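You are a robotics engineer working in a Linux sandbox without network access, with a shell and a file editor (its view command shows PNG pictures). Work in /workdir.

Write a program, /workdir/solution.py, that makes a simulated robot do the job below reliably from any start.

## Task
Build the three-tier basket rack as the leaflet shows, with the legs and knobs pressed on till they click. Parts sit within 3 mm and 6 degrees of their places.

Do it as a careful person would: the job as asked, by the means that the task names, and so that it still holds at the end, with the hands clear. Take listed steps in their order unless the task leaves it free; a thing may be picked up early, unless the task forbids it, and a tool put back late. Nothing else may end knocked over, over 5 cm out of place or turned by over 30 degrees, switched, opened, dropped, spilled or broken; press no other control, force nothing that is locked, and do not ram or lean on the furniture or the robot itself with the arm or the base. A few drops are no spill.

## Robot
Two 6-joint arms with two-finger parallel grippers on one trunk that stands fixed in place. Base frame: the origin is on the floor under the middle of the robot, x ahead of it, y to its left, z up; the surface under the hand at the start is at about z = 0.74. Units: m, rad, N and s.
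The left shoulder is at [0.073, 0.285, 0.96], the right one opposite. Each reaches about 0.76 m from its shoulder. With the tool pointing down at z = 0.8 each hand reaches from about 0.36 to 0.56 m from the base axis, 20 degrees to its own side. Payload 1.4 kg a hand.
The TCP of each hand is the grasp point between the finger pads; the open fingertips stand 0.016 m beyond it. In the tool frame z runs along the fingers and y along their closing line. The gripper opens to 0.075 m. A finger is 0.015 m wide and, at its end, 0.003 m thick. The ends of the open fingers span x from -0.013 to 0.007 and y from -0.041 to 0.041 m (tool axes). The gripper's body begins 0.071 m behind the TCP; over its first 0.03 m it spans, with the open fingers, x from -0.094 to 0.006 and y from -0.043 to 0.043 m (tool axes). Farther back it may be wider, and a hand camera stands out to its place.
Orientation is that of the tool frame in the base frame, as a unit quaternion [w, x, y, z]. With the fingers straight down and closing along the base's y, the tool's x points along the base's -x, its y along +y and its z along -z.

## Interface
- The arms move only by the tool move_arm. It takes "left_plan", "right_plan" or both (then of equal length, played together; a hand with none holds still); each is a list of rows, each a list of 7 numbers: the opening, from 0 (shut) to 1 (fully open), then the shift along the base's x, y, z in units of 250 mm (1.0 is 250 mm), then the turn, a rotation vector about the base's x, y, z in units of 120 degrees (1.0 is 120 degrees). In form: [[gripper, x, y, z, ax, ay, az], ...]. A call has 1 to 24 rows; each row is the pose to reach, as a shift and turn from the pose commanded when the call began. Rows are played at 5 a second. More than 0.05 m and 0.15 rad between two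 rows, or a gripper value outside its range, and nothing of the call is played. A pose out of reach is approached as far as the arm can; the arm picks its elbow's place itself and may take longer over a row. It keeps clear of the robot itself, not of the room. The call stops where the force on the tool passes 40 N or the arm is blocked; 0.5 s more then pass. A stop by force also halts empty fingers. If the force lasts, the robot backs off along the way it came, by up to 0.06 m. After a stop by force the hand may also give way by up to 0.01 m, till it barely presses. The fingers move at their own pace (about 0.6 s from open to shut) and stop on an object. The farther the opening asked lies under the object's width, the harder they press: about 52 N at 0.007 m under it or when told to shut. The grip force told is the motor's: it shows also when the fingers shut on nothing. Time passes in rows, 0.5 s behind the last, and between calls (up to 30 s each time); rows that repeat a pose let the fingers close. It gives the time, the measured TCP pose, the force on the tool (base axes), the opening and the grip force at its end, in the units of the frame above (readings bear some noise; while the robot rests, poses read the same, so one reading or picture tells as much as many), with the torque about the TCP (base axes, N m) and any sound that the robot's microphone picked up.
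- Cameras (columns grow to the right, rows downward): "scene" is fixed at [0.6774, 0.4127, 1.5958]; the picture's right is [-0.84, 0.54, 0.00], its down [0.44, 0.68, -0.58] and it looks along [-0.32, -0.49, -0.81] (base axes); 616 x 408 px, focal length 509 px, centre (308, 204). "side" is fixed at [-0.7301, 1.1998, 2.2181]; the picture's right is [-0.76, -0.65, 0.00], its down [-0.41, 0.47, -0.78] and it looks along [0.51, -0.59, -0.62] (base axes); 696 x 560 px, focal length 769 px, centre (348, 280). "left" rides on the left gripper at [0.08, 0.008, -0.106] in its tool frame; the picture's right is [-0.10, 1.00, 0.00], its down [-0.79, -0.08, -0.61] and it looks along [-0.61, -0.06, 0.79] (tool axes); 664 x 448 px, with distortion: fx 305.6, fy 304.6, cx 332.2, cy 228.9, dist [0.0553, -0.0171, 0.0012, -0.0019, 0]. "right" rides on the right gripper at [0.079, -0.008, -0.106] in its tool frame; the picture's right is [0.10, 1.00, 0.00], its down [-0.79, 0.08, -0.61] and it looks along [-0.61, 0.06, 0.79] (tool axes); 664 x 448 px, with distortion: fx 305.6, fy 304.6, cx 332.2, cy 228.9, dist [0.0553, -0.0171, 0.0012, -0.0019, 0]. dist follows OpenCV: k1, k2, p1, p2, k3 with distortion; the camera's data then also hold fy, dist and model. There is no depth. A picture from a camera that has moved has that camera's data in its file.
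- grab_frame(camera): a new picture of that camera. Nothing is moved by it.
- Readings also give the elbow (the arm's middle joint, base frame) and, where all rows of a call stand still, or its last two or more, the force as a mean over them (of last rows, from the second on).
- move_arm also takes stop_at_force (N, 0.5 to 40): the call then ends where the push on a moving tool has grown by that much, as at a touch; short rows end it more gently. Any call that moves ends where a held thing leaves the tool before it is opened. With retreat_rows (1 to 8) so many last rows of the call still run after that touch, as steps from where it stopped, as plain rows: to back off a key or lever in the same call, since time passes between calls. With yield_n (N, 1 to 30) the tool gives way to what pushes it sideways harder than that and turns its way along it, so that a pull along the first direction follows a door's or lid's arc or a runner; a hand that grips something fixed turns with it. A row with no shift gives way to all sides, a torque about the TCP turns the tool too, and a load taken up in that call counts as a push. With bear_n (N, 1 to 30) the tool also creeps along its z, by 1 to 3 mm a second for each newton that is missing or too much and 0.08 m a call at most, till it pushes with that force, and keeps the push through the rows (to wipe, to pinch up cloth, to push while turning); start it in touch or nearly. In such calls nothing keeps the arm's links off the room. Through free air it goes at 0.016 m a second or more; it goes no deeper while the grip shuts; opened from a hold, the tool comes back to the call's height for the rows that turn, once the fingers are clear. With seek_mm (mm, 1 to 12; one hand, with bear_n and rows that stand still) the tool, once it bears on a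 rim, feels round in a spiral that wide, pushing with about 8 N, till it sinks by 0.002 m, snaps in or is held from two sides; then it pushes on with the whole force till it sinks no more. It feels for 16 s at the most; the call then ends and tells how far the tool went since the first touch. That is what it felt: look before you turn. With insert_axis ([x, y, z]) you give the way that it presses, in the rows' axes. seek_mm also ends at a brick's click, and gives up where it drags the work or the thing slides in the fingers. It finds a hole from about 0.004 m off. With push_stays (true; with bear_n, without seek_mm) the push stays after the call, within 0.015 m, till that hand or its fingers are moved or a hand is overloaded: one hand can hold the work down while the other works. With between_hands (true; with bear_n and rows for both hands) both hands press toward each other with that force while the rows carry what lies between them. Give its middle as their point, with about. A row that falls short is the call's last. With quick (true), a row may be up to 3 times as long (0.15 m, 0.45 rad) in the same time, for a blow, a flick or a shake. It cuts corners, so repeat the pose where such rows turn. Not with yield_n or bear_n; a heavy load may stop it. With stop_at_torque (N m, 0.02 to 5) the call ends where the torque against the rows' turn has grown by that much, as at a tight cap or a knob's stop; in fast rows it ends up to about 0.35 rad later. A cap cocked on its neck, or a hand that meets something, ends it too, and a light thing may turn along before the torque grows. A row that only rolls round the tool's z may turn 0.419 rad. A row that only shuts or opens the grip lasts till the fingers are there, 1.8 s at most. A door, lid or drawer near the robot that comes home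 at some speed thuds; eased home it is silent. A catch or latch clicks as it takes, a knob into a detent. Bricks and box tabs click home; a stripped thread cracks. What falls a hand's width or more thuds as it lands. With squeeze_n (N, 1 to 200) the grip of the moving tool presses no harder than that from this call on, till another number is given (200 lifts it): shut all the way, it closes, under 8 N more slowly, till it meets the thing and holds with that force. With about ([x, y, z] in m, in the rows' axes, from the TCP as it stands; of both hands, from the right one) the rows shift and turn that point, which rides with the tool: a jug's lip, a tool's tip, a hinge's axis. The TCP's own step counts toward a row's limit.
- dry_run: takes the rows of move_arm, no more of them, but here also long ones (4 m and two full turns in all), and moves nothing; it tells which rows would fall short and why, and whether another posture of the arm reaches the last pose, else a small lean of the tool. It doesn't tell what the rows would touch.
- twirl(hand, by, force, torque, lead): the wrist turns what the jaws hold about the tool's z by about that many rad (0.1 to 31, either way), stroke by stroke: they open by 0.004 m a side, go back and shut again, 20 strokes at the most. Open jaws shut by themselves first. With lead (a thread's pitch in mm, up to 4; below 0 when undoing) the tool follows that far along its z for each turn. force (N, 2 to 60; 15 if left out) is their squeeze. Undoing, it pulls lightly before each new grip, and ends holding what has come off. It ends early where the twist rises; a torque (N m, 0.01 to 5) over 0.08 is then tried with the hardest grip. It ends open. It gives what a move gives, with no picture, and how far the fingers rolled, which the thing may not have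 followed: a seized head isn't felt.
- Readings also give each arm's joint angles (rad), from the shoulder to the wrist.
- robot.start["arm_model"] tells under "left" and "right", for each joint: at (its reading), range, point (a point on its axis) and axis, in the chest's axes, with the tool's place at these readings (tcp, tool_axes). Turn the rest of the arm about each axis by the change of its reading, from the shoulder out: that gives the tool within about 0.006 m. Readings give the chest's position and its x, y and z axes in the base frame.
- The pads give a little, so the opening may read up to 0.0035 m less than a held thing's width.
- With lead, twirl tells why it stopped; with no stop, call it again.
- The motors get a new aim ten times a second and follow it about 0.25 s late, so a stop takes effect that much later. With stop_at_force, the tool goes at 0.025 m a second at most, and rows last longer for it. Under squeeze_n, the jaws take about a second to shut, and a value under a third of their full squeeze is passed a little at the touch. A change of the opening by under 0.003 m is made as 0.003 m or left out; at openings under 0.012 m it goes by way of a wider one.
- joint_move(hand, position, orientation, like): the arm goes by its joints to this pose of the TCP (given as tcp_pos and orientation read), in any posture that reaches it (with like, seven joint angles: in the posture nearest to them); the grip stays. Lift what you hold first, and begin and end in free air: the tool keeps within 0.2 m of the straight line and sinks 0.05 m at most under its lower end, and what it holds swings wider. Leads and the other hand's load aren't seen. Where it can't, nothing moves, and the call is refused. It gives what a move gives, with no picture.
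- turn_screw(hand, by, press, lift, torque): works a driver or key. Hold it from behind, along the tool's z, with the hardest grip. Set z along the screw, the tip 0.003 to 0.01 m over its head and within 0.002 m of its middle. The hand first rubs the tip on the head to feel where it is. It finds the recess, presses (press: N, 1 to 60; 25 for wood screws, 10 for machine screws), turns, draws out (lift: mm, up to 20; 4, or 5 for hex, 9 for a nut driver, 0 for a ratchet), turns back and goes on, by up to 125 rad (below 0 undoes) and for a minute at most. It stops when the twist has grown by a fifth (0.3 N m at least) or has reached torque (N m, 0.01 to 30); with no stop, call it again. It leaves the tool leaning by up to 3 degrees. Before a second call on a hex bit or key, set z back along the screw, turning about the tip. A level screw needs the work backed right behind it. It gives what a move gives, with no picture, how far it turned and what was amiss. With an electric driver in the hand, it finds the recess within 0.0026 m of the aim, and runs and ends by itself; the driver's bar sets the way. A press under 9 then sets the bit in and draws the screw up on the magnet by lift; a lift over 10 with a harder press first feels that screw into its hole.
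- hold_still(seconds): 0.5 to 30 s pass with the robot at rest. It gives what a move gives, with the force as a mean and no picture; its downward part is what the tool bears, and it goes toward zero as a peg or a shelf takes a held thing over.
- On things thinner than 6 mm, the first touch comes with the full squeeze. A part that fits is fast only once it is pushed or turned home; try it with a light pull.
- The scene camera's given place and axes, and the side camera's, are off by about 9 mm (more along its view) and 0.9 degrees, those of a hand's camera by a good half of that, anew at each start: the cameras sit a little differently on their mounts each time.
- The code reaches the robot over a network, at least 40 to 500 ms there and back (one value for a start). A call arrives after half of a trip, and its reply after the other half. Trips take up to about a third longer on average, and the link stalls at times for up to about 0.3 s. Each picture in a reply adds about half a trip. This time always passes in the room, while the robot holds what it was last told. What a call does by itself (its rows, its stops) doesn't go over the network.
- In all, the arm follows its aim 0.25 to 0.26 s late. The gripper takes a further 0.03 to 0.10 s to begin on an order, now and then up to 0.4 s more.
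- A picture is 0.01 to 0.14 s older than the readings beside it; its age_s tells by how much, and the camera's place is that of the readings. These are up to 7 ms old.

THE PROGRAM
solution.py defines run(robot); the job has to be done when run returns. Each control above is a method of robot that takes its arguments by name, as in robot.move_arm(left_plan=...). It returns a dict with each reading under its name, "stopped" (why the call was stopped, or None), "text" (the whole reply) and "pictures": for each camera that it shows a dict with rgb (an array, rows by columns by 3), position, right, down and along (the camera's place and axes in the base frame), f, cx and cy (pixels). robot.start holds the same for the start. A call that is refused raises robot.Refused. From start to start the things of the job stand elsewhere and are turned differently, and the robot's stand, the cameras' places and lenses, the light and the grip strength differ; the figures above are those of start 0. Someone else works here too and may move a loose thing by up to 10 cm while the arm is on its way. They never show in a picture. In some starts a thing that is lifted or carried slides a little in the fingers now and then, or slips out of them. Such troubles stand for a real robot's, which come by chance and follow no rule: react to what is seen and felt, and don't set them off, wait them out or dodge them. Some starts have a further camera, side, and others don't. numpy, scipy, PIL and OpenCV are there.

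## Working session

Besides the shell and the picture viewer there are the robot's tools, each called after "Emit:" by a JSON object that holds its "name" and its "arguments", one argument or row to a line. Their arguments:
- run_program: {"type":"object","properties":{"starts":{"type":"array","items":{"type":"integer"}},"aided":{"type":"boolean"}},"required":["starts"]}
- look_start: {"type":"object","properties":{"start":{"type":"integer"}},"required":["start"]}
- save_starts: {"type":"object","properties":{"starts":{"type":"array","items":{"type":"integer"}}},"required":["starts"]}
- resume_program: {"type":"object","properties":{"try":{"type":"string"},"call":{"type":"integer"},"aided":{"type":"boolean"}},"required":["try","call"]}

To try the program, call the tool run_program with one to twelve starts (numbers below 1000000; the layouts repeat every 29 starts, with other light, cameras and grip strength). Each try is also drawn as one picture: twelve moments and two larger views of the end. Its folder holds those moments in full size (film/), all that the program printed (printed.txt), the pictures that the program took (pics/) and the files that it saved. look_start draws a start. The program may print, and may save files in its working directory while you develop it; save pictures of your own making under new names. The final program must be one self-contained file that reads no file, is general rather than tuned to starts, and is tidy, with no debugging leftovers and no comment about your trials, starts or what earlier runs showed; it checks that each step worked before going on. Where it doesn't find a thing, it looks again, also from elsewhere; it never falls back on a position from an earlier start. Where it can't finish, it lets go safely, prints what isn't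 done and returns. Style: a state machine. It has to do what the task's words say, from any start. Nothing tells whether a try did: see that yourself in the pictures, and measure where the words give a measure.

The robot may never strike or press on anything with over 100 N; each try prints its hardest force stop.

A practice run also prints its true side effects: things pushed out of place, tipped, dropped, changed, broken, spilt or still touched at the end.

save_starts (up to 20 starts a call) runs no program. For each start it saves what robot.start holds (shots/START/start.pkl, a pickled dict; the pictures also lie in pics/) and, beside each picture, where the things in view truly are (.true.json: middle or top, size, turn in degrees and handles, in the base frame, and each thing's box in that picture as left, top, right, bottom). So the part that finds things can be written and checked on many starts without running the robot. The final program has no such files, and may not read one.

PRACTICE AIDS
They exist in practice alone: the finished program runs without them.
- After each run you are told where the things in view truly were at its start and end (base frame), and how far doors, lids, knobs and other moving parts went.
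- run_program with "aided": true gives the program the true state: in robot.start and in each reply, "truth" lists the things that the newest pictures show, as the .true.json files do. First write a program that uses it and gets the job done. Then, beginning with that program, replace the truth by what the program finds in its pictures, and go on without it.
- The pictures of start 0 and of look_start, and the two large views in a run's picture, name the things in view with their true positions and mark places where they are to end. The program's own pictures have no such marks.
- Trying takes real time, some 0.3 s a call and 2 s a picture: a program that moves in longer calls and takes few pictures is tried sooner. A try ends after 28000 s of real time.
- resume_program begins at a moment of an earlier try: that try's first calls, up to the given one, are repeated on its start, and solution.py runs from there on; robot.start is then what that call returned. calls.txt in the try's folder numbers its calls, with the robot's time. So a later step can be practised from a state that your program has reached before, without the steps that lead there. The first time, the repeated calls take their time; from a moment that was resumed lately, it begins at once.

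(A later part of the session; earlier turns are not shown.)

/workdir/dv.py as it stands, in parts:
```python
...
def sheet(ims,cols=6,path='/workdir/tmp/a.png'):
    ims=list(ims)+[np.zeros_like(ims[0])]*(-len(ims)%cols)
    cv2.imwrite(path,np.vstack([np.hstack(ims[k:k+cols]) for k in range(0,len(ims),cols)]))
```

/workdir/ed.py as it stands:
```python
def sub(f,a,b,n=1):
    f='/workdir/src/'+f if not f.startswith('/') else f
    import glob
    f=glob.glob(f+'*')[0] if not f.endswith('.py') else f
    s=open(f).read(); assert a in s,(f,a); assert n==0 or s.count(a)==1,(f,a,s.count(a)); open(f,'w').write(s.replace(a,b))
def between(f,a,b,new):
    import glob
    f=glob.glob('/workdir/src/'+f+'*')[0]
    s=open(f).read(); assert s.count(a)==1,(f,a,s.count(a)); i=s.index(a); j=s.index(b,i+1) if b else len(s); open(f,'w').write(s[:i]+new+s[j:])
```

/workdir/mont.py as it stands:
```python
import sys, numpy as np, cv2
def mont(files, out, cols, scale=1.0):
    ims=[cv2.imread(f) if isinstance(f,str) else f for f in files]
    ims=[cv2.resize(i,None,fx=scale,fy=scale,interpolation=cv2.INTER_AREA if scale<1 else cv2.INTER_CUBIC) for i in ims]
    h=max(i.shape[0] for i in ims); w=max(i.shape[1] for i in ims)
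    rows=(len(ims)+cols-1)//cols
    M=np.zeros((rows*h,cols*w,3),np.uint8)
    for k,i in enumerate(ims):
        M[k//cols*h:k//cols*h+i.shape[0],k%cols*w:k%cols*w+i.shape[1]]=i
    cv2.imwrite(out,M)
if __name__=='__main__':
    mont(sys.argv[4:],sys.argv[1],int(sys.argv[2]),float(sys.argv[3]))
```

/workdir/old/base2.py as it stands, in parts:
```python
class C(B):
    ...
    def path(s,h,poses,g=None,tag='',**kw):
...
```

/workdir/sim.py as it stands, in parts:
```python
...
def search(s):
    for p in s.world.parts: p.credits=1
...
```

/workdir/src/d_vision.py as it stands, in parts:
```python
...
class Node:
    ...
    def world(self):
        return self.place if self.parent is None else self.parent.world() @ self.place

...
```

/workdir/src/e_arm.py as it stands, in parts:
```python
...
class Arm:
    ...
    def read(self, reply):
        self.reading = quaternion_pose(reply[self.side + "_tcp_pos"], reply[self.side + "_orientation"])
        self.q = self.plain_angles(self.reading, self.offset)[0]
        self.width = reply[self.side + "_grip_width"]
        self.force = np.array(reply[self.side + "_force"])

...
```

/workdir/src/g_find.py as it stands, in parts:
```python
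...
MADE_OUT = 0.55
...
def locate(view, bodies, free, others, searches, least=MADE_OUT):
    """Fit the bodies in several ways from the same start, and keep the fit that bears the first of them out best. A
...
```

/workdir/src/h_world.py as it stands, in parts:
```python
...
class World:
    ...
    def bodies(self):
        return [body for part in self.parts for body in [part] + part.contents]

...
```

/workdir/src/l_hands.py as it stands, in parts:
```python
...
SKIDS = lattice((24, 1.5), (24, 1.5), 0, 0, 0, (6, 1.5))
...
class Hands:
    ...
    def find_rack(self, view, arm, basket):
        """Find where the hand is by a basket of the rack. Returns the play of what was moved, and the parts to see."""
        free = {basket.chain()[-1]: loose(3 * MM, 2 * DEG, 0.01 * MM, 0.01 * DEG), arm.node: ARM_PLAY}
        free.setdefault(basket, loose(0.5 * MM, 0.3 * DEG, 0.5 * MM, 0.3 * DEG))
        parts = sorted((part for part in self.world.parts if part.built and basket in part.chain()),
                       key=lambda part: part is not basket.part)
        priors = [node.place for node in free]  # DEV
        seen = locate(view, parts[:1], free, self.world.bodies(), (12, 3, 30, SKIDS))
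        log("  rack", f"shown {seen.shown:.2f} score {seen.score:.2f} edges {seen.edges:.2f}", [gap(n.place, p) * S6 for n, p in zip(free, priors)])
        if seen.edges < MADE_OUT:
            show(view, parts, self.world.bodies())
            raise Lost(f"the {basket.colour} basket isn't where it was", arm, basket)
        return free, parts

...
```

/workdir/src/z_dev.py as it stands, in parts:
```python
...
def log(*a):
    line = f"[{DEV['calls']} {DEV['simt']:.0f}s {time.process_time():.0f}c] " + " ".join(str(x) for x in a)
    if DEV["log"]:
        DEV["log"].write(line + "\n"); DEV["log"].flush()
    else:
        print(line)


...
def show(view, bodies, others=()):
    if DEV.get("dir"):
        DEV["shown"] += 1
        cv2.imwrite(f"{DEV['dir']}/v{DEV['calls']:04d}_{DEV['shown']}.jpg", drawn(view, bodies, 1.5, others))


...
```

View /workdir/runs/030_start123/dev/v0213_46.jpg

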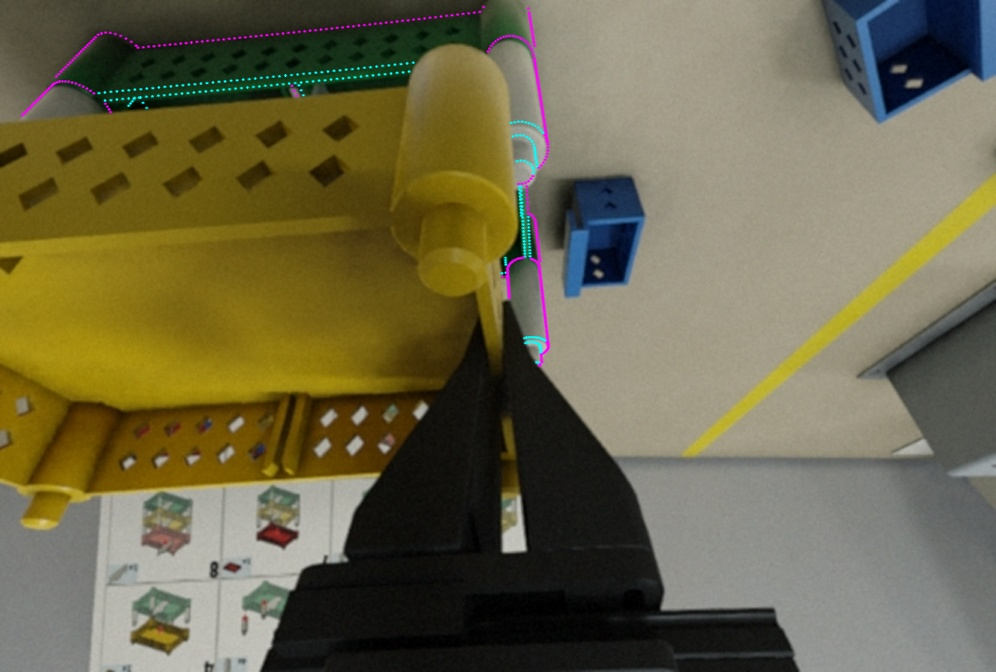

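```bash
cd /workdir; cat src/g_find.py; cat src/k_scout.py
```

```text
# ---------------------------------------------------------------- finding parts in a picture

BENCH_LOW, BENCH_HIGH = np.array([0.19, -0.78]), np.array([0.87, 0.62])
MADE_OUT = 0.55
UNUSUAL = 0.09


def loose(shift, turn, lift=0.7 * MM, lean=0.2 * DEG):
    """Standard deviations of a pose that is free mostly in the plane."""
    return np.array([shift, shift, lift, lean, lean, turn])


class Evidence:
    """How well one picture bears out a body at its pose."""

    def __init__(self, view, body, others):
        match = Match(view, body, others, False)
        self.shown = self.edges = self.fill = self.spill = self.score = 0.0
        if match.outer.sum() < 12:
            return
        relative = inv(view.world()) @ body.world()
        self.shown = len(match.points) / max(len(body.shape.in_sight(inv(relative)[:3, 3])[0]), 1)
        match.search(1.5)
        self.edges = np.average((np.abs(match.errors()) < 1.0) & (match.weights > 0), weights=0.4 + 0.6 * match.outer)
        pixels, normals = view.project(match.in_camera())[match.outer], match.normals[match.outer]
        like = view.likeness(body.colour)
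        self.fill = (sample(like, pixels[:, None] - normals[:, None] * [[2], [3.5], [5]]) > 0).any(1).mean()
        self.spill = (sample(like, pixels[:, None] + normals[:, None] * [[2.5], [4]]) > 0.3).all(1).mean()
        self.score = 0.6 * self.edges + 0.4 * self.fill - 0.5 * self.spill + 0.08 * (body.kind is HOLDER)


def lattice(*steps):
    """Nudges on a grid, given by (largest, step) in mm or degrees for each of the six axes, or 0 for none."""
    ticks = [np.arange(-step[0], step[0] + 0.01, step[1]) if step else [0.0] for step in steps]
    return np.stack(np.meshgrid(*ticks), -1).reshape(-1, 6) * ([MM] * 3 + [DEG] * 3)


def locate(view, bodies, free, others, searches, least=MADE_OUT):
    """Fit the bodies in several ways from the same start, and keep the fit that bears the first of them out best. A
    search is a reach in pixels, or a lattice of nudges to be tried on the first free node."""
    nodes, best = list(free), None
    priors = [node.place for node in nodes]
    for search in searches:
        spreads, reach = dict(free), search
        if not np.isscalar(search):
            spreads[nodes[0]], reach = np.maximum(free[nodes[0]], search.max(0) / 3), 3
            view.scan(bodies, others, nodes[0], search, spreads[nodes[0]])
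        Fit([view], spreads, bodies, others, reach)
        seen = Evidence(view, bodies[0], others)
        if not best or seen.edges > best[0].edges + 0.04:
            best = seen, [node.place for node in nodes]
        for node, prior in zip(nodes, priors):
            node.place = prior
        if best[0].edges > 0.76:
            break
    for node, place in zip(nodes, best[1] if best[0].edges >= least else priors):
        node.place = place
    return best[0]


LEG_SIDES = np.vstack([ring(0, 0, z * MM, (10 if z < 60 else 5.5) * MM, 14) for z in range(2, 72, 4)])
LEG_MOUTH = np.vstack([ring(0, 0, 0, radius * MM, 8) for radius in (1.5, 3.5)])
ROLLS = lattice((24, 2), (4, 4 / 3), 0, 0, 0, (8, 4))
NUDGES = lattice((4, 1), (4, 1), 0, 0, 0, (6, 2))


def shading(view, leg, others, nudges):
    """The poses of a lying leg for nudges along, across and round it, and how well the picture has each white on
    top, dark in the socket and not white beyond its outline."""
    eye = apply(inv(leg.place), view.world()[:3, 3])
    top = LEG_SIDES[unit(LEG_SIDES * [1, 1, 0]) @ leg.place[2, :3] > 0.4]
    top = top[(leg.shape.hit(eye, top - eye) > 1 - 1.5 * MM / np.linalg.norm(eye)) & view.unhidden(leg, top, others)]
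    top = top[view.shown(apply(inv(view.world()) @ leg.place, top))[1]]
    rim, _, normals, outer = view.outline(leg, others)
    frame = flat_pose(*leg.middle(), math.atan2(leg.place[1, 2], leg.place[0, 2]))
    places = frame @ poses(nudges[:, :3], turns(nudges[:, 5], 2)) @ inv(frame) @ leg.place
    if len(top) < 8 or outer.sum() < 16:
        return places, np.zeros(len(places))
    cameras = inv(view.world()) @ places

    def share(colour, points, aside=0):
        pixels = view.project(points @ np.swapaxes(cameras[:, :3, :3], 1, 2) + cameras[:, None, :3, 3]) + aside
        return (1 + sample(view.likeness(colour), pixels).mean(1)) / 2

    socket, stud = np.clip(np.array([-1, 1]) * unit(eye)[2] / 2 - 0.1, 0, 0.25)
    return places, (share("white", top) - share("white", rim[outer][::2], 2 * normals[outer][::2])
                    - socket * (1 - share("dark", LEG_MOUTH)) - stud * share("dark", LEG_MOUTH + leg.shape.high * EZ))


def settle(view, part, others, free, searches):
    """Fit a loose part to a picture. A lying leg has too faint an outline, and is fitted by its shading, both ways round."""
    if part.kind is not LEG or abs(part.place[2, 2]) > 0.5:
        return locate(view, [part] + part.contents, free, others, searches, 0)
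    fits, priors = [], [node.place for node in free]
    for turn in (0, math.pi):
        part.place = pose(part.middle()) @ flat_pose(0, 0, 0, turn) @ pose(-part.middle()) @ part.place
        for _ in range(2):
            places, scores = shading(view, part, others, ROLLS)
            part.place = places[(scores - 0.1 * np.abs(ROLLS) @ [1, 1, 0, 0, 0, 0.05]).argmax()]
        seen = locate(view, [part], {**free, part: np.minimum(free[part], loose(2 * MM, 3 * DEG))}, others, (3, NUDGES), 0)
        seen.score = 0.35 * seen.edges + 0.65 * shading(view, part, others, np.zeros((1, 6)))[1][0]
        fits.append((seen, [node.place for node in free]))
        for node, prior in zip(free, priors):
            node.place = prior
    margin = 0.01 + 0.25 * (1 - fits[1][0].score) * (part.trust() > 0.2)
    seen, places = fits[int(fits[1][0].score > fits[0][0].score + margin)]
    for node, place in zip(free, places):
        node.place = place
    return seen


def unexplained(view, colour, known):
    """The likeness to a colour, without what the known bodies account for or may hide."""
    like = view.likeness(colour)
    for body in known:
        mask = view.silhouette(body.shape, body.world())
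        if body.colour == colour:
            like[cv2.dilate(mask, disc(3)) > 0] = 0
        else:
            like[(mask > 0) & (like < 0)] *= 0.3
    return like


class Blob:
    """A patch of one colour, in a window of the picture that is scaled to suit a kind of part."""

    def __init__(self, view, kind, like, mask, floor):
        self.view, self.kind, self.floor = view, kind, floor
        self.centre = np.array([columns.mean(), rows.mean()])
        self.point = view.point_at(self.centre, floor + min(kind.shape.middle[2], 0.02))
        if self.point is None or (self.point[:2] < BENCH_LOW).any() or (self.point[:2] > BENCH_HIGH).any():
            self.point = None
            return
        seen = apply(inv(view.world()), self.point)
        reach = kind.shape.radius * view.focus[0] * np.linalg.norm(seen) / seen[2] ** 2
        self.scale, self.rim = min(1.0, 36 / reach), disc(int(min(reach, 36) / 6) + 1)
        self.area = len(rows) * self.scale ** 2
        self.low = np.array([columns.min(), rows.min()]) - 1.5 * reach
        size = ((np.array([columns.max(), rows.max()]) + 1.5 * reach - self.low) * self.scale).astype(int)
        near = np.where(cv2.dilate(mask, disc(3)) > 0, like, np.minimum(like, 0))
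        to_window = np.c_[np.eye(2) * self.scale, (0.5 - self.low) * self.scale - 0.5]
        self.like, self.unlike = (cv2.warpAffine(cv2.blur(np.maximum(sign * near, 0), (round(1 / self.scale),) * 2),
                                                 to_window, tuple(int(n) for n in size)) for sign in (1, -1))

    def drawn(self, place):
        return self.view.silhouette(self.kind.shape, place, self.scale, self.low, self.like.shape)

    def slid(self, place, start, end):
        """The pose slid along its floor as from one pixel to another."""
        start, end = (self.view.point_at(pixel, self.point[2]) for pixel in (start, end))
        return None if start is None or end is None else pose(end - start) @ place

    def guess(self, rest, yaw):
        """The pose of this rest and yaw whose silhouette overlaps the patch best, and that overlap."""
        place = flat_pose(self.point[0], self.point[1], self.floor, yaw) @ rest
        for _ in range(2):
            mask = self.drawn(place)
            m = cv2.moments(mask * (self.like + self.unlike + 0.05))
            if m["m00"] < 3 or self.area < 0.15 * m["m00"]:
                return 0.0, place
            centre = self.low + np.array([m["m10"], m["m01"]]) / m["m00"] / self.scale
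            place = self.slid(place, centre, self.centre)
            if place is None:
                return 0.0, place
        mask = self.drawn(place)
        wide = cv2.dilate(mask, self.rim)
        x, y, w, h = cv2.boundingRect(wide)
        if w < 3:
            return 0.0, place
        mask, wide = (a[y:y + h, x:x + w].astype(np.float32) for a in (mask, wide))
        inside, wrong, whole = (cv2.matchTemplate(a, b, cv2.TM_CCORR)
                                for a, b in ((self.like, mask), (self.unlike, mask), (self.like, wide)))
        overlap = inside / (whole + wrong + 0.2 * (mask.sum() - inside - wrong) + 1)
        _, best, _, at = cv2.minMaxLoc(overlap)
        place = self.slid(place, self.centre, self.centre + (np.array(at) - [x, y]) / self.scale)
        return (0.0 if place is None else best), place

    def guesses(self, rests):
        if self.point is None:
            return []
        return [self.guess(rest, yaw) for rest in rests
                for yaw in np.arange(0, 2 * math.pi / (self.kind.fold if abs(rest[2, 2]) > 0.99 else 1), 15 * DEG)]


def floor_under(view, mask, known):
    """The level of the basket's floor, or else the bench, on which a patch of the picture lies."""
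    pixel, floors = np.argwhere(mask).mean(0)[::-1], [TABLE]
    for basket in known:
        if basket.kind is BASKET and basket.world()[2, 2] > 0.99:
            floor = basket.world()[2, 3] + FLOOR
            point = view.point_at(pixel, floor + 8 * MM)
            if point is not None and (np.abs(apply(inv(basket.world()), point)[:2]) < POSTS[-1, :2]).all():
                floors.append(floor)
    return max(floors)


def find(view, kind, colour, known, rests=None, free=None, least=0.7, level=TABLE):
    """The parts of a kind that a picture shows besides the known bodies, best first."""
    found = []
    like = unexplained(view, colour, known)
    if kind is HOLDER:
        like = np.maximum(like, cv2.morphologyEx(np.minimum(like, 1), cv2.MORPH_CLOSE, disc(14)))
    solid = cv2.morphologyEx((like > 0.3).astype(np.uint8), cv2.MORPH_CLOSE, disc(1))
    count, labels, stats, _ = cv2.connectedComponentsWithStats(solid)
    blobs = [(labels == k).astype(np.uint8) for k in range(1, count) if stats[k, 4] > 40]
    while blobs:
        blob = blobs.pop()
        floor = level if kind in (BASKET, HOLDER) else floor_under(view, blob, known)
        options = Blob(view, kind, like, blob, floor).guesses(rests or kind.rests)
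        options.sort(key=lambda option: -option[0])
        tried, best = [], None
        for score, place in options:
            if score < max(0.4, options[0][0] - 0.18) or len(tried) == 4:
                break
            if any(kind.alike(place, other) for other in tried):
                continue
            tried.append(place)
            part = Part(kind, colour, place)
            seen = settle(view, part, known + found + part.contents, {part: loose(0.01, 0.2) if free is None else free},
                          (12 if kind.shape.radius > 0.04 else 7,))
            part.score = seen.score - 0.1 * (1 - seen.shown) - UNUSUAL * kind.tipped(place)
            if seen.shown > 0.4 and part.score > (best.score if best else least):
                part.distance = np.linalg.norm(part.middle() - view.world()[:3, 3]) / seen.shown ** 0.5
                part.place, best = kind.level(part.place, place) if free is None else part.place, part
        if best:
            found.append(best)
            taken = cv2.dilate(view.silhouette(kind.shape, best.place), disc(2)) > 0
            like[taken] = 0
            if (blob[taken] > 0).any() and blob[~taken].sum() > 0.25 * blob[taken].sum():
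                blobs.append(blob * ~taken)
    return sorted(found, key=lambda part: -part.score)


# ---------------------------------------------------------------- looking for the parts

SURE = 0.2


def overlap(first, second):
    """Whether two parts can't both be where they seem to be."""
    depth = -first.shape.distance(apply(inv(first.world()) @ second.world(), second.kind.skin)).min()
    return depth > 2.5 * MM or first.kind is second.kind and np.linalg.norm(first.middle() - second.middle()) < 0.4 * first.shape.radius


class Scout:
    """Keeps the world's list of parts true to the pictures."""

    def __init__(self, rig, world, mover):
        self.rig, self.world, self.mover = rig, world, mover
        self.spots = CELLS[3:-6:2, 4:-4:2, 0].reshape(-1, 3)
        self.unseen = np.where(self.spots[:, 1] < 0.42, 1.0, 0.2)
        self.searches = 0

    def of(self, kind, colour):
        """The parts of a kind, the surest first."""
        return sorted((part for part in self.world.bodies() if part.kind is kind and part.colour == colour),
                      key=lambda part: -part.trust())

    def sure(self, kind, colour):
        """The parts of a kind that the pictures bear out well and that have bench round them, as many as the kit has."""
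        return [part for part in self.of(kind, colour) if part.trust() >= SURE and (
            part.parent or self.world.bare(ring(*part.middle(), part.shape.radius + 0.015)).mean() > 0.35)][:KIT[kind, colour]]

    def missing(self):
        return [sort for sort, count in KIT.items() if len(self.sure(*sort)) < count]

    def observe(self, view, fitted=None):
        """Follow, drop and add loose parts by what a picture shows; one may have been fitted to it already."""
        doubts = []
        for part in [part for part in self.world.parts if part.parent is None and not part.built and part is not fitted]:
            seen = self.follow(view, part)
            seen.score -= UNUSUAL * part.kind.tipped(part.place)
            if seen.shown > 0.5 and seen.score < 0.8:
                doubts.append((part, seen))
        lacking = self.missing()
        for (kind, colour), count in KIT.items():
            doubted = [(part, seen) for part, seen in doubts if part.kind is kind and part.colour == colour]
            if not doubted and ((kind, colour) not in lacking or kind is DIVIDER and (HOLDER, "wood") in lacking):
                continue
            known = [body for part in self.world.parts if all(part is not d for d, _ in doubted)
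                     for body in [part] + part.contents]
            for new in find(view, kind, colour, known):
                old = next((d for d in doubted if overlap(d[0], new)), None)
                if old:
                    doubted.remove(old)
                    if new.score > old[1].score + 0.03:
                        old[0].place = new.place
                    old[0].credit(new.score)
                elif self.plausible(new):
                    new.credit(new.score)
                    self.world.parts.append(new)
            for part, seen in doubted:
                if seen.score < 0.45:
                    self.world.remove(part)
            for extra in self.of(kind, colour)[count + (count > 1):]:
                self.world.remove(extra)
        self.world.carve(view)

    def follow(self, view, part):
        """Fit a known part to a picture, and keep the fit if it is good and from about as near as the last."""
        others, before = self.world.bodies(), part.place
        seen = Evidence(view, part, others)
        if seen.shown < 0.12:
            return seen
        seen = settle(view, part, others, {part: loose(0.004, 0.08)}, (7, 3))
        distance = np.linalg.norm(part.middle() - view.world()[:3, 3]) / max(seen.shown, 0.1) ** 0.5
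        moved = np.linalg.norm(part.place[:3, 3] - before[:3, 3]) > 0.01 * (1 + distance)
        if (seen.score > 0.6 or seen.edges > 0.75) and (distance < 1.3 * part.distance or moved and seen.score > 0.8):
            part.place, part.distance = part.kind.level(part.place, before), distance
        else:
            part.place = before
        if seen.shown > 0.5 and seen.score >= 0.8:
            part.credit(seen.score)
        return seen

    def plausible(self, part):
        """Whether a new part lies on the bench, about within reach and clear of the others."""
        return (apply(part.place, part.kind.skin)[:, 0].min() > BENCH_LOW[0] - 0.01
                and min(np.linalg.norm((part.middle() - arm.foot)[:2]) for arm in self.rig.arms) < 0.71 + part.shape.radius
                and not any(overlap(body, part) for body in self.world.standing()))

    def viewpoint(self, arm, points, weights, count=300, heights=(0.88, 1.02), normal=None):
        """Angles from which a hand's camera sees much of these points, nearby, from above and, if given, along a normal."""
        centre = points[RANDOM.choice(len(points), count, p=weights / weights.sum())]
        azimuth = np.arctan2(centre[:, 1] - arm.foot[1], centre[:, 0] - arm.foot[0])
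        tilt, swing, roll = RANDOM.uniform([-15, -35, -90], [45, 35, 90], (count, 3)).T * DEG
        axes = turns(azimuth, 2) @ turns(math.pi - tilt, 1) @ turns(swing, 0) @ turns(roll, 2)
        sight = axes @ unit(np.array([-0.3, 0, 1]))
        drop = RANDOM.uniform(*heights, count) + 0.1 - centre[:, 2]
        eyes = centre + sight * (drop / np.minimum(sight[:, 2], -0.3))[:, None] + RANDOM.normal(0, 0.02, (count, 3))
        tools = poses(eyes - axes @ CAMERA, axes)
        q, slack = arm.solve(tools)
        facing = np.ones(count) if normal is None else (sight @ normal) ** 2
        ok = (slack > 0.1) & (sight[:, 2] < (-0.6 if normal is None else -0.52)) & (facing > 0.3)
        if ok.any():
            other = arm.other.balls(arm.other.q if arm.other.held else arm.other.parking, OPEN, arm.other.load())
            ok[ok] = self.world.room(*arm.balls(q[ok], OPEN), other=other) > 0.03
        gains = []
        for camera in tools[ok] @ arm.mount:
            seen = apply(inv(camera), points)
            x, y = (seen[:, :2] / np.maximum(seen[:, 2:], 1e-3)).T
            shown = (np.abs(x) < 0.95) & (y > -0.66) & (y < 0.12)
            gains.append((weights * shown / np.maximum(np.linalg.norm(seen, axis=1), 0.3) ** 2).sum())
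        return [q[ok][k] for k in np.argsort(-facing[ok] * gains)[:4]]

    def visit(self, arm, viewpoints):
        """A picture from the first of these viewpoints that the arm can get to, fixed in the base frame."""
        arm.trim = np.eye(4)
        for q in viewpoints:
            if self.mover.reach(arm, q, OPEN, shake=0.75):
                view = self.rig.look(arm)
                view.attach(None)
                return view
        return None

    def note(self, view):
        """Mark the spots of the bench that a picture showed well."""
        pixels, ok = view.shown(apply(inv(view.world()), self.spots))
        eye = view.world()[:3, 3]
        ok &= np.linalg.norm(self.spots - eye, axis=1) < 0.5
        for body in self.world.standing():
            into = inv(body.world())
            ok[ok] = np.isinf(body.shape.hit(apply(into, eye), (self.spots[ok] - eye) @ into[:3, :3].T))
        self.unseen[ok] *= 0.1

    def survey(self):
        """Look at the baskets from both hands to learn the arms' faults, and find the parts in these pictures."""
        self.world.carve(self.rig.overlook("scene"))
        for arm in self.rig.arms[::-1]:
            self.mover.park(arm)
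        fixed = [self.rig.overlook(camera) for camera in ("scene", "side") if camera in self.rig.robot.start["pictures"]]
        wide = loose(0.02, 0.2, 0.012, 0.05)
        for view in fixed:
            self.world.carve(view)
        rough = [part for colour in TIERS for part in find(fixed[0], BASKET, colour, [], BASKET.rests[:1], wide)[:1]]
        corners = np.array([apply(part.place, corner) for part in rough for corner in POSTS]).reshape(-1, 3)
        shots, sightings, unknown = [], [], np.where(self.world.clean(self.spots), 0.4, 1.5)
        for arm in self.rig.arms:
            count, weights = 0, np.where(np.linalg.norm(corners - arm.foot, axis=1) < 0.78, 25.0, 0.1)
            for _ in range(8):
                near = np.linalg.norm(self.spots - arm.foot, axis=1) < 0.7
                view = self.visit(arm, self.viewpoint(arm, np.vstack([self.spots, corners]),
                                                      np.append(self.unseen * near * unknown + 1e-3, weights), 120))
                if view:
                    shots.append((arm, arm.q, view))
                    self.note(view)
                    weights[view.shown(apply(inv(view.place), corners))[1]] *= 0.7
                    found = self.sightings(arm, view, wide)
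                    sightings += found
                    count += bool(found)
                if count == 4:
                    break
        if not sightings:
            raise Trouble("no basket can be seen")
        for colour, place in calibrate(self.rig.arms, sightings).items():
            self.world.parts.append(Part(BASKET, colour, place))
            self.world.parts[-1].credit(1.0)
        self.world.unknown[:], self.world.cleanness[:] = True, 0
        for camera, view in zip(list(self.rig.cameras), fixed):
            Fit([view], {view: [0.012] * 3 + [0.02] * 3}, self.world.parts, reach=20)
            self.rig.cameras[camera] = view.place
        for arm, q, view in shots:
            view.place = arm.tool(q) @ arm.mount
            self.observe(view)
        for view in fixed:
            self.world.carve(view)
        for arm in self.rig.arms:
            arm.update()

    @staticmethod
    def sightings(arm, view, free):
        found = []
        for colour in TIERS:
            for part in find(view, BASKET, colour, [], BASKET.rests[:1], free, 0.76)[:1]:
                fit = Fit([view], {part: 2 * free}, [part], reach=3)
                turn = np.kron(np.eye(2), arm.node.place[:3, :3].T)
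                found.append((arm, arm.q, colour, inv(arm.node.place) @ part.place, turn @ fit.spread(part) @ turn.T))
        return found

    def focus(self, arm, part, least=0.6):
        """Find a part anew from close by, and by it how high the hand is."""
        whole, view = part.parent if isinstance(part.parent, Part) else part, self.rig.look(arm)
        free = {whole: loose(4 * MM, 4 * DEG, 0.01 * MM, 0.01 * DEG), arm.node: loose(0.01 * MM, 0.01 * DEG, 3 * MM, 0.5 * DEG)}
        priors = whole.place, arm.node.place
        seen = settle(view, whole, self.world.bodies(), free, (7, 3, NUDGES, 20, 30))
        log("focus", part.kind.name, f"shown {seen.shown:.2f} score {seen.score:.2f} edges {seen.edges:.2f}", gap(whole.place, priors[0]) * S6, gap(arm.node.place, priors[1]) * S6)
        show(view, [whole] + whole.contents, self.world.bodies())
        if max(seen.score, seen.edges) < least:
            whole.place, arm.node.place = priors
            self.observe(view)
            self.doubt(whole)
            raise Trouble(f"the {whole.kind.name} can't be made out where it was")
        whole.place, whole.distance = whole.kind.level(whole.place, priors[0]), 0.2
        arm.trim = arm.node.place @ inv(arm.tool(arm.q))
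        self.observe(view, whole if seen.score > 0.75 or whole.kind is not CUP else None)
        if part is not whole and (seen := Evidence(view, part, self.world.bodies())).score < least and seen.edges < 0.8:
            raise Trouble(f"the {part.kind.name} can't be made out in its holder")

    def doubt(self, part):
        """Have the next search look for a part again, first where it was."""
        part.credits = 0.0
        self.unseen += 30 * self.around(part)

    def around(self, part):
        return np.exp(-(np.linalg.norm((self.spots - part.middle())[:, :2], axis=1) / 0.1) ** 2)

    def forget(self, part):
        self.doubt(part)
        self.world.remove(part)

    def face(self, arm, body, normal=None):
        """A picture of a body from some place over it."""
        points = apply(body.world(), body.kind.skin)
        heights = points[:, 2].max() + np.array([-0.03, 0.15])
        return self.visit(arm, self.viewpoint(arm, points, np.ones(len(points)), 4000, heights, normal))

    def refind(self, seat):
        """Find the rack anew by the basket on this seat, its top one."""
        site, free = seat.chain()[-1], [arm for arm in self.rig.arms if not arm.held]
        for attempt in range(5):
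            view = self.face(free[attempt % len(free)], seat.part) if attempt else self.rig.overlook("scene")
            found = view and find(view, BASKET, seat.colour, [], BASKET.rests[:1], least=0.62, level=seat.world()[2, 3])
            if found:
                shift = BASKET.nearest_spin(found[0].place, seat.world()) @ inv(seat.world())
                log("refound", attempt, found[0].score, gap(shift @ site.place, site.place) * S6)
                site.place = BASKET.level(shift @ site.place, site.place)
                return
        raise Trouble("the rack can't be found")

    def search(self):
        """Take one more picture: of where the bench has been seen least, or every other time of a part that is in doubt."""
        interest = self.unseen * np.where(self.world.clean(self.spots), 0.2, 1)
        doubtful = [part for sort in self.missing() for part in self.of(*sort) if part not in self.sure(*sort)]
        self.searches += 1
        if doubtful and self.searches % 2:
            interest = self.around(RANDOM.choice(doubtful))
        wants = [interest * (np.linalg.norm(self.spots - arm.foot, axis=1) < 0.76) for arm in self.rig.arms]
        arm, weights = max(zip(self.rig.arms, wants), key=lambda pair: pair[1].sum() * RANDOM.uniform(0.5, 1))
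        view = self.visit(arm, self.viewpoint(arm, self.spots, weights + 1e-9))
        if view:
            self.observe(view)
            self.note(view)
        self.unseen *= 0.9
        self.unseen += 0.002
```

```bash
cd /workdir; cat > tmp/t.py <<'E'
import glob,re,os
import numpy as np
allv=[]
for d in sorted(glob.glob('runs/02[4-9]*')+glob.glob('runs/030*')):
    L=open(d+'/log.txt').read().split('\n'); last=None; held=''
    for k,l in enumerate(L):
        m=re.search(r'PLAN (\w+ \w+)',l)
        if m: held=m[1]
        m=re.search(r'rack shown (\S+) score (\S+) edges (\S+)',l)
        if m: last=[float(x) for x in m.groups()]+[l.split()[0]]; allv.append(last[:3])
        if "isn't where it was" in l:
            nxt=next((x for x in L[k:k+12] if 'refound' in x or "can't be found" in x),'')
            print(os.path.basename(d),held,last,l.split('PRINT')[1][:12],nxt.split(']',1)[-1][:70])
a=np.array(allv); print(len(a), np.percentile(a,[0.5,1,2,5,10,50],axis=0))
E
python3 tmp/t.py
```

```text
024_start46 white divider [0.93, 0.23, 0.2, '[179']  the green b  refound 0 0.9316256344237139 [  1.15 -17.42   0.    -0.    -0.     0.
026_start1 white divider [0.94, 0.14, 0.22, '[106']  the green b  refound 0 0.8937256078681707 [ 4.66 -0.66  0.   -0.    0.   -0.02]
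026_start7 white divider [0.68, 0.06, 0.26, '[83']  the green b  refound 0 0.8899070029037067 [-0.5  -1.75  0.   -0.    0.    0.18]
026_start7 white divider [0.73, 0.03, 0.18, '[100']  the green b  refound 0 0.9126833186323731 [ 3.93  0.65  0.   -0.    0.    0.35]
026_start7 white divider [0.89, 0.05, 0.15, '[117']  the green b  refound 0 0.8841512295525945 [3.48 0.97 0.   0.   0.   0.29]
026_start7 white divider [0.68, 0.07, 0.27, '[134']  the green b  refound 0 0.8931094262775988 [-0.61 -0.65  0.    0.    0.   -0.5 ]
026_start7 white divider [0.89, 0.01, 0.16, '[153']  the green b  refound 0 0.896628925906646 [ 5.27  0.03  0.   -0.    0.    0.17]
026_start7 white divider [0.79, 0.02, 0.14, '[174']  the green b  refound 0 0.901982981871994 [ 0.7  -1.83  0.    0.    0.   -1.91]
028_start69 white leg [0.07, 0.51, 0.44, '[191']  the green b  refound 0 0.8999810928341841 [ 0.17  0.39  0.   -0.    0.   -0.21]
029_start101 blue cup [0.21, 0.65, 0.53, '[615']  the red bas  refound 0 0.7879311113091525 [ 1.2   1.44 -0.    0.11 -0.18 -0.11]
029_start101 blue cup [0.21, 0.18, 0.3, '[653']  the red bas  refound 0 0.7505582333267754 [ -4.43 -21.53   0.    -0.08  -0.17   2.
029_start112 blue cup [0.16, 0.3, 0.31, '[599']  the red bas  refound 0 0.7587866513233601 [-27.94 -46.91   0.    -0.12  -0.18  -1.
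030_start121 blue cup [0.22, 0.65, 0.54, '[713']  the red bas  refound 0 0.6906789413118527 [-0.22 -1.19  0.01 -0.32 -0.17 -0.3 ]
030_start123 yellow basket [0.29, 0.68, 0.5, '[205']  the green b  refound 0 0.8289390299953389 [ 1.72 -0.05  0.   -0.    0.   -0.28]
030_start123 yellow basket [0.27, 0.68, 0.48, '[213']  the green b  refound 0 0.8296510315414736 [ 0.01 -0.04  0.   -0.    0.    0.03]
030_start123 yellow basket [0.29, 0.7, 0.51, '[222']  the green b  refound 0 0.8330837105284954 [-0.02 -0.04  0.   -0.    0.   -0.06]
030_start123 yellow basket [0.24, 0.69, 0.48, '[244']  the green b  refound 0 0.8317971055448095 [ 0.03  0.04  0.   -0.    0.    0.05]
030_start123 yellow basket [0.27, 0.7, 0.5, '[252']  the green b  refound 0 0.8442665523306521 [-0.02  0.05  0.   -0.    0.   -0.02]
030_start123 yellow basket [0.26, 0.7, 0.49, '[260']  the green b  refound 0 0.8337193797920838 [ 0.03 -0.05  0.   -0.    0.    0.02]
030_start124 white leg [0.23, 0.44, 0.35, '[300']  the green b  refound 0 0.8503130261625483 [-17.19  34.95   0.     0.    -0.    12.
030_start137 blue cup [0.31, 0.2, 0.33, '[802']  the red bas  PRINT the rack can't be found
3884 [[0.09    0.64415 0.53415]
 [0.1     0.69    0.6    ]
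 [0.12    0.74    0.64   ]
 [0.15    0.78    0.69   ]
 [0.2     0.82    0.74   ]
 [0.42    0.91    0.88   ]]
```

```bash
cd /workdir; awk -F'[][ ]' '$2>=261 && $2<=304' runs/030_start124/log.txt | grep -v "STATE" | cut -c1-230 | sed 's/array//g' | head -70
```

```text
[261 640s 122c] aside basket inf
[261 640s 123c] PLAN white leg l c1.2 at[381. 225. 760.] tilt27 ->  SEAT l c1.5 at[ 379. -109.  795.] tilt63 grasp [-11.   0.  13.] [ 0.89  0.   -0.45]
[264 652s 123c] focus leg shown 1.00 score 0.91 edges 1.00 [-0.11 -1.26 -0.    0.    0.   -0.09] [-0.   -0.    0.14 -0.02 -0.03  0.  ]
[264 652s 123c] restance [-0.12 -1.28  0.    0.    0.   -0.09]
[265 655s 123c] at grasp [-2.47  0.81 -1.12  0.01  0.21  0.17]
[266 656s 123c] closed 18.9 20.0
[269 665s 124c]   sag [-0.45  2.78 12.71 -5.72 -0.64  0.92] miss [-2.28  2.89 -2.63]
[270 665s 124c]   held leg shown 0.50 score 0.36 edges 0.91 [-0.45  0.1   3.62  0.05 -6.24 -0.19]
[270 665s 124c]   rack shown 0.41 score 0.93 edges 0.94 [([-0.03,  1.62,  0.  , -0.  ,  0.  ,  0.48]), ([ 0.01, -0.4 , -1.12,  0.19, -0.25, -0.03])]
[271 668s 124c]   sag [ 0.68  5.21  6.01 -0.11  1.62  0.35] miss [-1.42  2.03 -2.68]
[272 668s 124c]   held leg shown 0.37 score 0.53 edges 0.76 [ 0.11 -0.01  0.25  0.08 -0.87 -0.11]
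[272 668s 124c]   turned shown 0.39 score 0.50 edges 0.81
[272 668s 124c]   rack shown 0.43 score 0.92 edges 0.94 [([-0.27, -0.57, -0.  ,  0.  , -0.  ,  0.05]), ([ 0.07,  0.14,  0.18, -0.07,  0.02,  0.  ])]
[272 668s 124c] aligned [-1.35  2.79 -2.73 -0.27  0.05  0.  ]
[273 671s 124c]   sag [ 0.91  6.34  8.35 -3.58 -1.72 -1.94] miss [-0.52  1.71 -2.08]
[274 671s 124c]   held leg shown 0.50 score 0.52 edges 0.87 [-0.05 -0.05 -0.2   0.04  0.54 -0.01]
[274 671s 124c]   rack shown 0.43 score 0.90 edges 0.91 [([-0.47, -0.4 , -0.  ,  0.  , -0.  , -0.03]), ([ 0.12,  0.1 ,  0.16, -0.06,  0.14, -0.  ])]
[274 671s 124c] aligned [-0.12  2.07 -1.92  0.38  0.63 -0.  ]
[275 674s 124c]   sag [ 2.09  4.83  4.64 -1.22 -0.12 -2.51] miss [0.69 0.13 0.55]
[276 674s 125c]   held leg shown 0.49 score 0.48 edges 0.89 [-0.22  0.02  0.15 -0.07  0.02  0.09]
[276 674s 125c]   rack shown 0.43 score 0.91 edges 0.93 [([ 0.05, -0.28,  0.  , -0.  ,  0.  , -0.  ]), ([-0.01,  0.07, -0.41,  0.04, -0.07,  0.  ])]
[276 674s 125c] aligned [ 0.92  0.09  0.2   0.03 -0.2   0.  ]
[277 677s 125c] down 0.0 [ 3.24 -4.75 10.66 -1.65 -1.27  0.  ] [0.4 1.2 2.7]
[278 679s 125c] nudged [-0.24  0.09  2.49 -0.08 -0.08  0.  ] [-0.2  1.1  0.5]
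[279 679s 125c]   rack shown 0.42 score 0.94 edges 0.91 [([-0.89,  1.24, -0.  ,  0.  , -0.  , -1.17]), ([ 0.22, -0.31,  0.56, -0.17,  0.09, -0.  ])]
[279 679s 125c] seen [ 2.97 -3.65  3.   -0.27 -0.02  0.  ]
[280 683s 125c] pressed 19 0 [ 4.82 -2.11  2.1  -0.12 -0.03  0.  ]
[281 687s 125c] pressed 23 0 [ 3.94 -2.19  1.76 -0.43 -0.23  0.  ]
[282 691s 125c] pressed 27 0 [ 5.22 -4.04  3.37 -0.55 -0.23  0.  ]
[283 694s 125c]   TEXT stopped in row 12 (left hand): the arm was blocked; the commanded pose is now the measured one
[284 697s 125c] PRINT the left arm was stopped: stopped in row 12 (left hand): the arm was blocked; the commanded pose is now the measured one
[284 697s 126c] aside leg 4.697750413386149
[284 697s 126c] PLAN white leg l c0.0 at[372. -98. 809.] tilt53 ->  spot l c0.6 at[384. 135. 762.] tilt33 grasp [-13.  -1.  13.] [ 0.83  0.   -0.55]
[286 708s 126c]   sag [-0.99 -5.83 11.27  1.63 -5.64 -0.51] miss [-1.04  0.2   1.9 ]
[287 708s 126c]   held leg shown 0.53 score 0.79 edges 0.90 [-3.58 -0.07  2.5   0.03 -0.84  0.05]
[289 712s 126c] laid [ 0.28 -0.01  1.98  0.37 -0.03 -0.11]
[292 714s 126c] focus leg shown 1.00 score 0.90 edges 0.94 [ 6.51 -2.96 -0.   -0.    0.    2.3 ] [ 0.    0.    1.37  0.01 -0.08  0.  ]
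[292 714s 130c] aside basket inf
[292 714s 130c] PLAN white leg l c1.0 at[392. 172. 760.] tilt27 ->  SEAT l c1.4 at[ 376. -105.  834.] tilt63 grasp [-11.   0.  52.] [ 0.89  0.   -0.45]
[294 721s 131c] focus leg shown 1.00 score 0.95 edges 0.92 [-1.17 -0.53 -0.   -0.    0.   -0.21] [-0.    0.    1.96  0.03  0.01 -0.  ]
[294 721s 131c] restance [-0.97 -0.54  0.   -0.    0.   -0.21]
[295 725s 131c] at grasp [-1.48 -0.31  1.3  -0.21 -0.2  -0.15]
[296 726s 131c] closed 18.5 20.0
[299 738s 131c]   sag [-4.66  0.4  11.58  0.41 -2.51 -0.21] miss [-3.79  1.74 -2.64]
[300 738s 131c]   held leg shown 0.74 score 0.77 edges 0.95 [ 1.79 -0.11 -0.38 -0.1  -1.29  0.34]
[300 738s 132c]   rack shown 0.23 score 0.44 edges 0.35 [([0., 0., 0., 0., 0., 0.]), ([0., 0., 0., 0., 0., 0.])]
[301 741s 132c] PRINT the green basket isn't where it was
[304 746s 132c] refound 0 0.8503130261625483 [-17.19  34.95   0.     0.    -0.    12.48]
[304 746s 132c] PLAN white leg l c0.0 at[ 294.  333. 1070.] tilt10 ->  SEAT l c0.9 at[379. -82. 835.] tilt62 grasp [-11.   0.  53.] [ 0.88 -0.   -0.47]
```

```bash
cd /workdir; cat > tmp/e.py <<'E'
from ed import *
sub('l_','''        seen = locate(view, parts[:1], free, self.world.bodies(), (12, 3, 30, SKIDS))''','''        seen = locate(view, parts[:1], free, self.world.bodies(), (12, 3, 30, SKIDS), 0.45)''')
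sub('l_','''        if seen.edges < MADE_OUT:
            show(view, parts, self.world.bodies())''','''        if max(seen.edges, seen.score - 0.07) < MADE_OUT:
            show(view, parts, self.world.bodies())''')
E
python3 tmp/e.py; ls runs/030_start123 runs/030_start123/film; ls runs/ | tail -15
```

```text
runs/030_start123:
calls.txt
dev
film
film.png
log.txt
pics
printed.txt
solution.py

runs/030_start123/film:
00_0s.png
01_28s.png
02_93s.png
03_144s.png
04_246s.png
05_359s.png
06_537s.png
07_681s.png
08_841s.png
09_989s.png
10_1218s.png
11_1352s.png
029_start95
029_start98
029_start99
030_start116
030_start117
030_start118
030_start120
030_start121
030_start122
030_start123
030_start124
030_start126
030_start129
030_start136
030_start137
```

View /workdir/runs/030_start123/film.png

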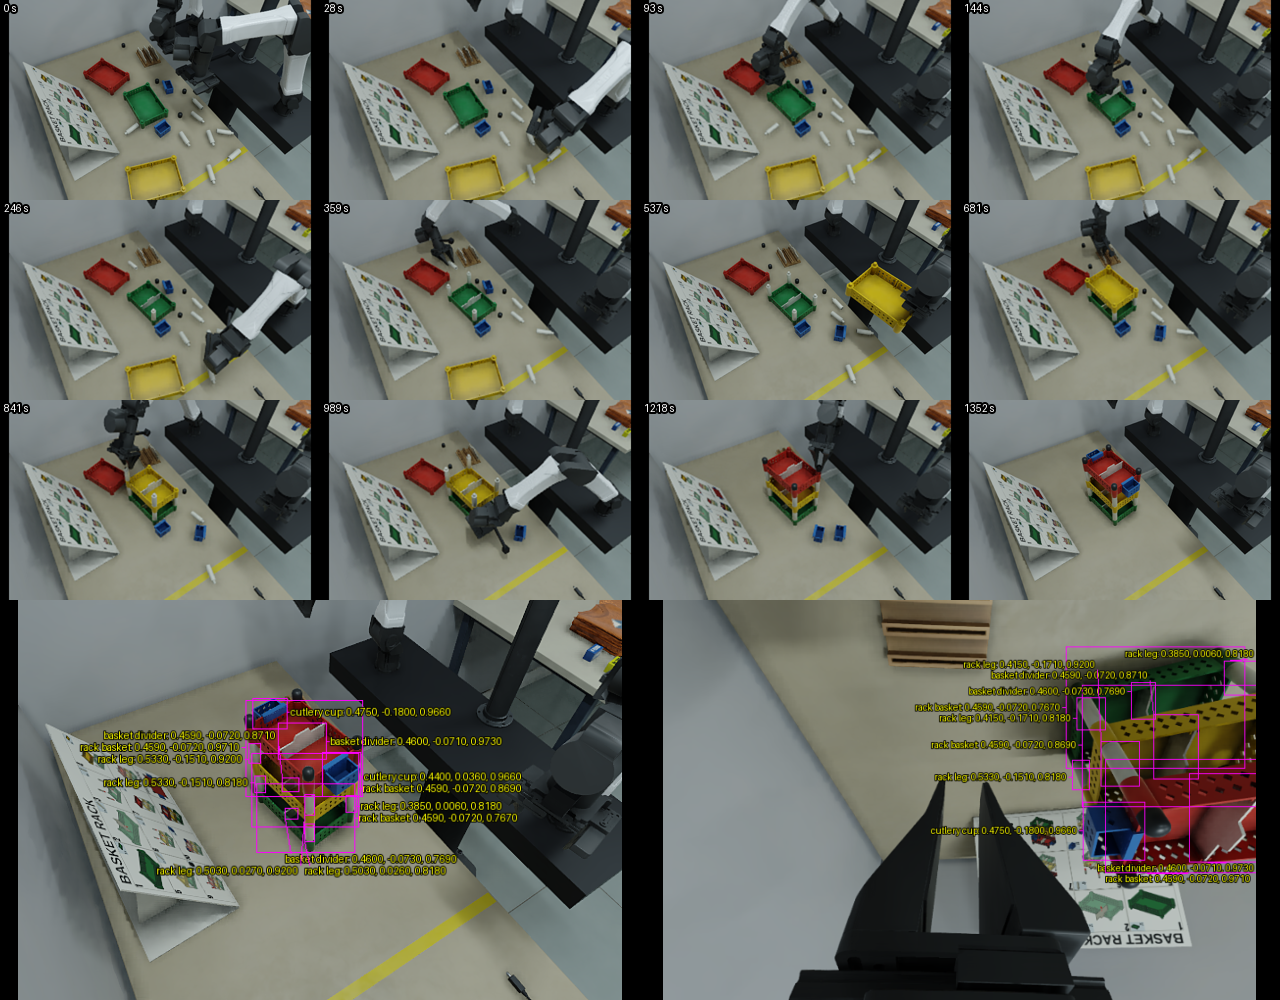

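```bash
cd /workdir; cat > tmp/t.py <<'E'
exec(open('dv.py').read())
ims=[]
for d in sorted(glob.glob('runs/030*'))+sorted(glob.glob('runs/029*')):
    best=None
    fs=sorted(glob.glob(d+'/dev/v*.jpg'))
    for f in fs[::3]:
        im=cv2.imread(f,cv2.IMREAD_REDUCED_COLOR_2); low=im[170:]
        hsv=cv2.cvtColor(low,cv2.COLOR_BGR2HSV)
        g=((hsv[...,0]>55)&(hsv[...,0]<90)&(hsv[...,1]>50)).astype(np.uint8)
        n,_,st,_=cv2.connectedComponentsWithStats(g)
        s=sum(1 for a in st[1:,4] if 25<a<400)
        if best is None or s>best[0]: best=(s,f)
    im=cv2.imread(best[1])[::-1,::-1][:340]
    ims.append(cv2.resize(im,None,fx=.5,fy=.5,interpolation=cv2.INTER_AREA))
sheet(ims,3)
E
python3 tmp/t.py
```

```text
(no output)
```

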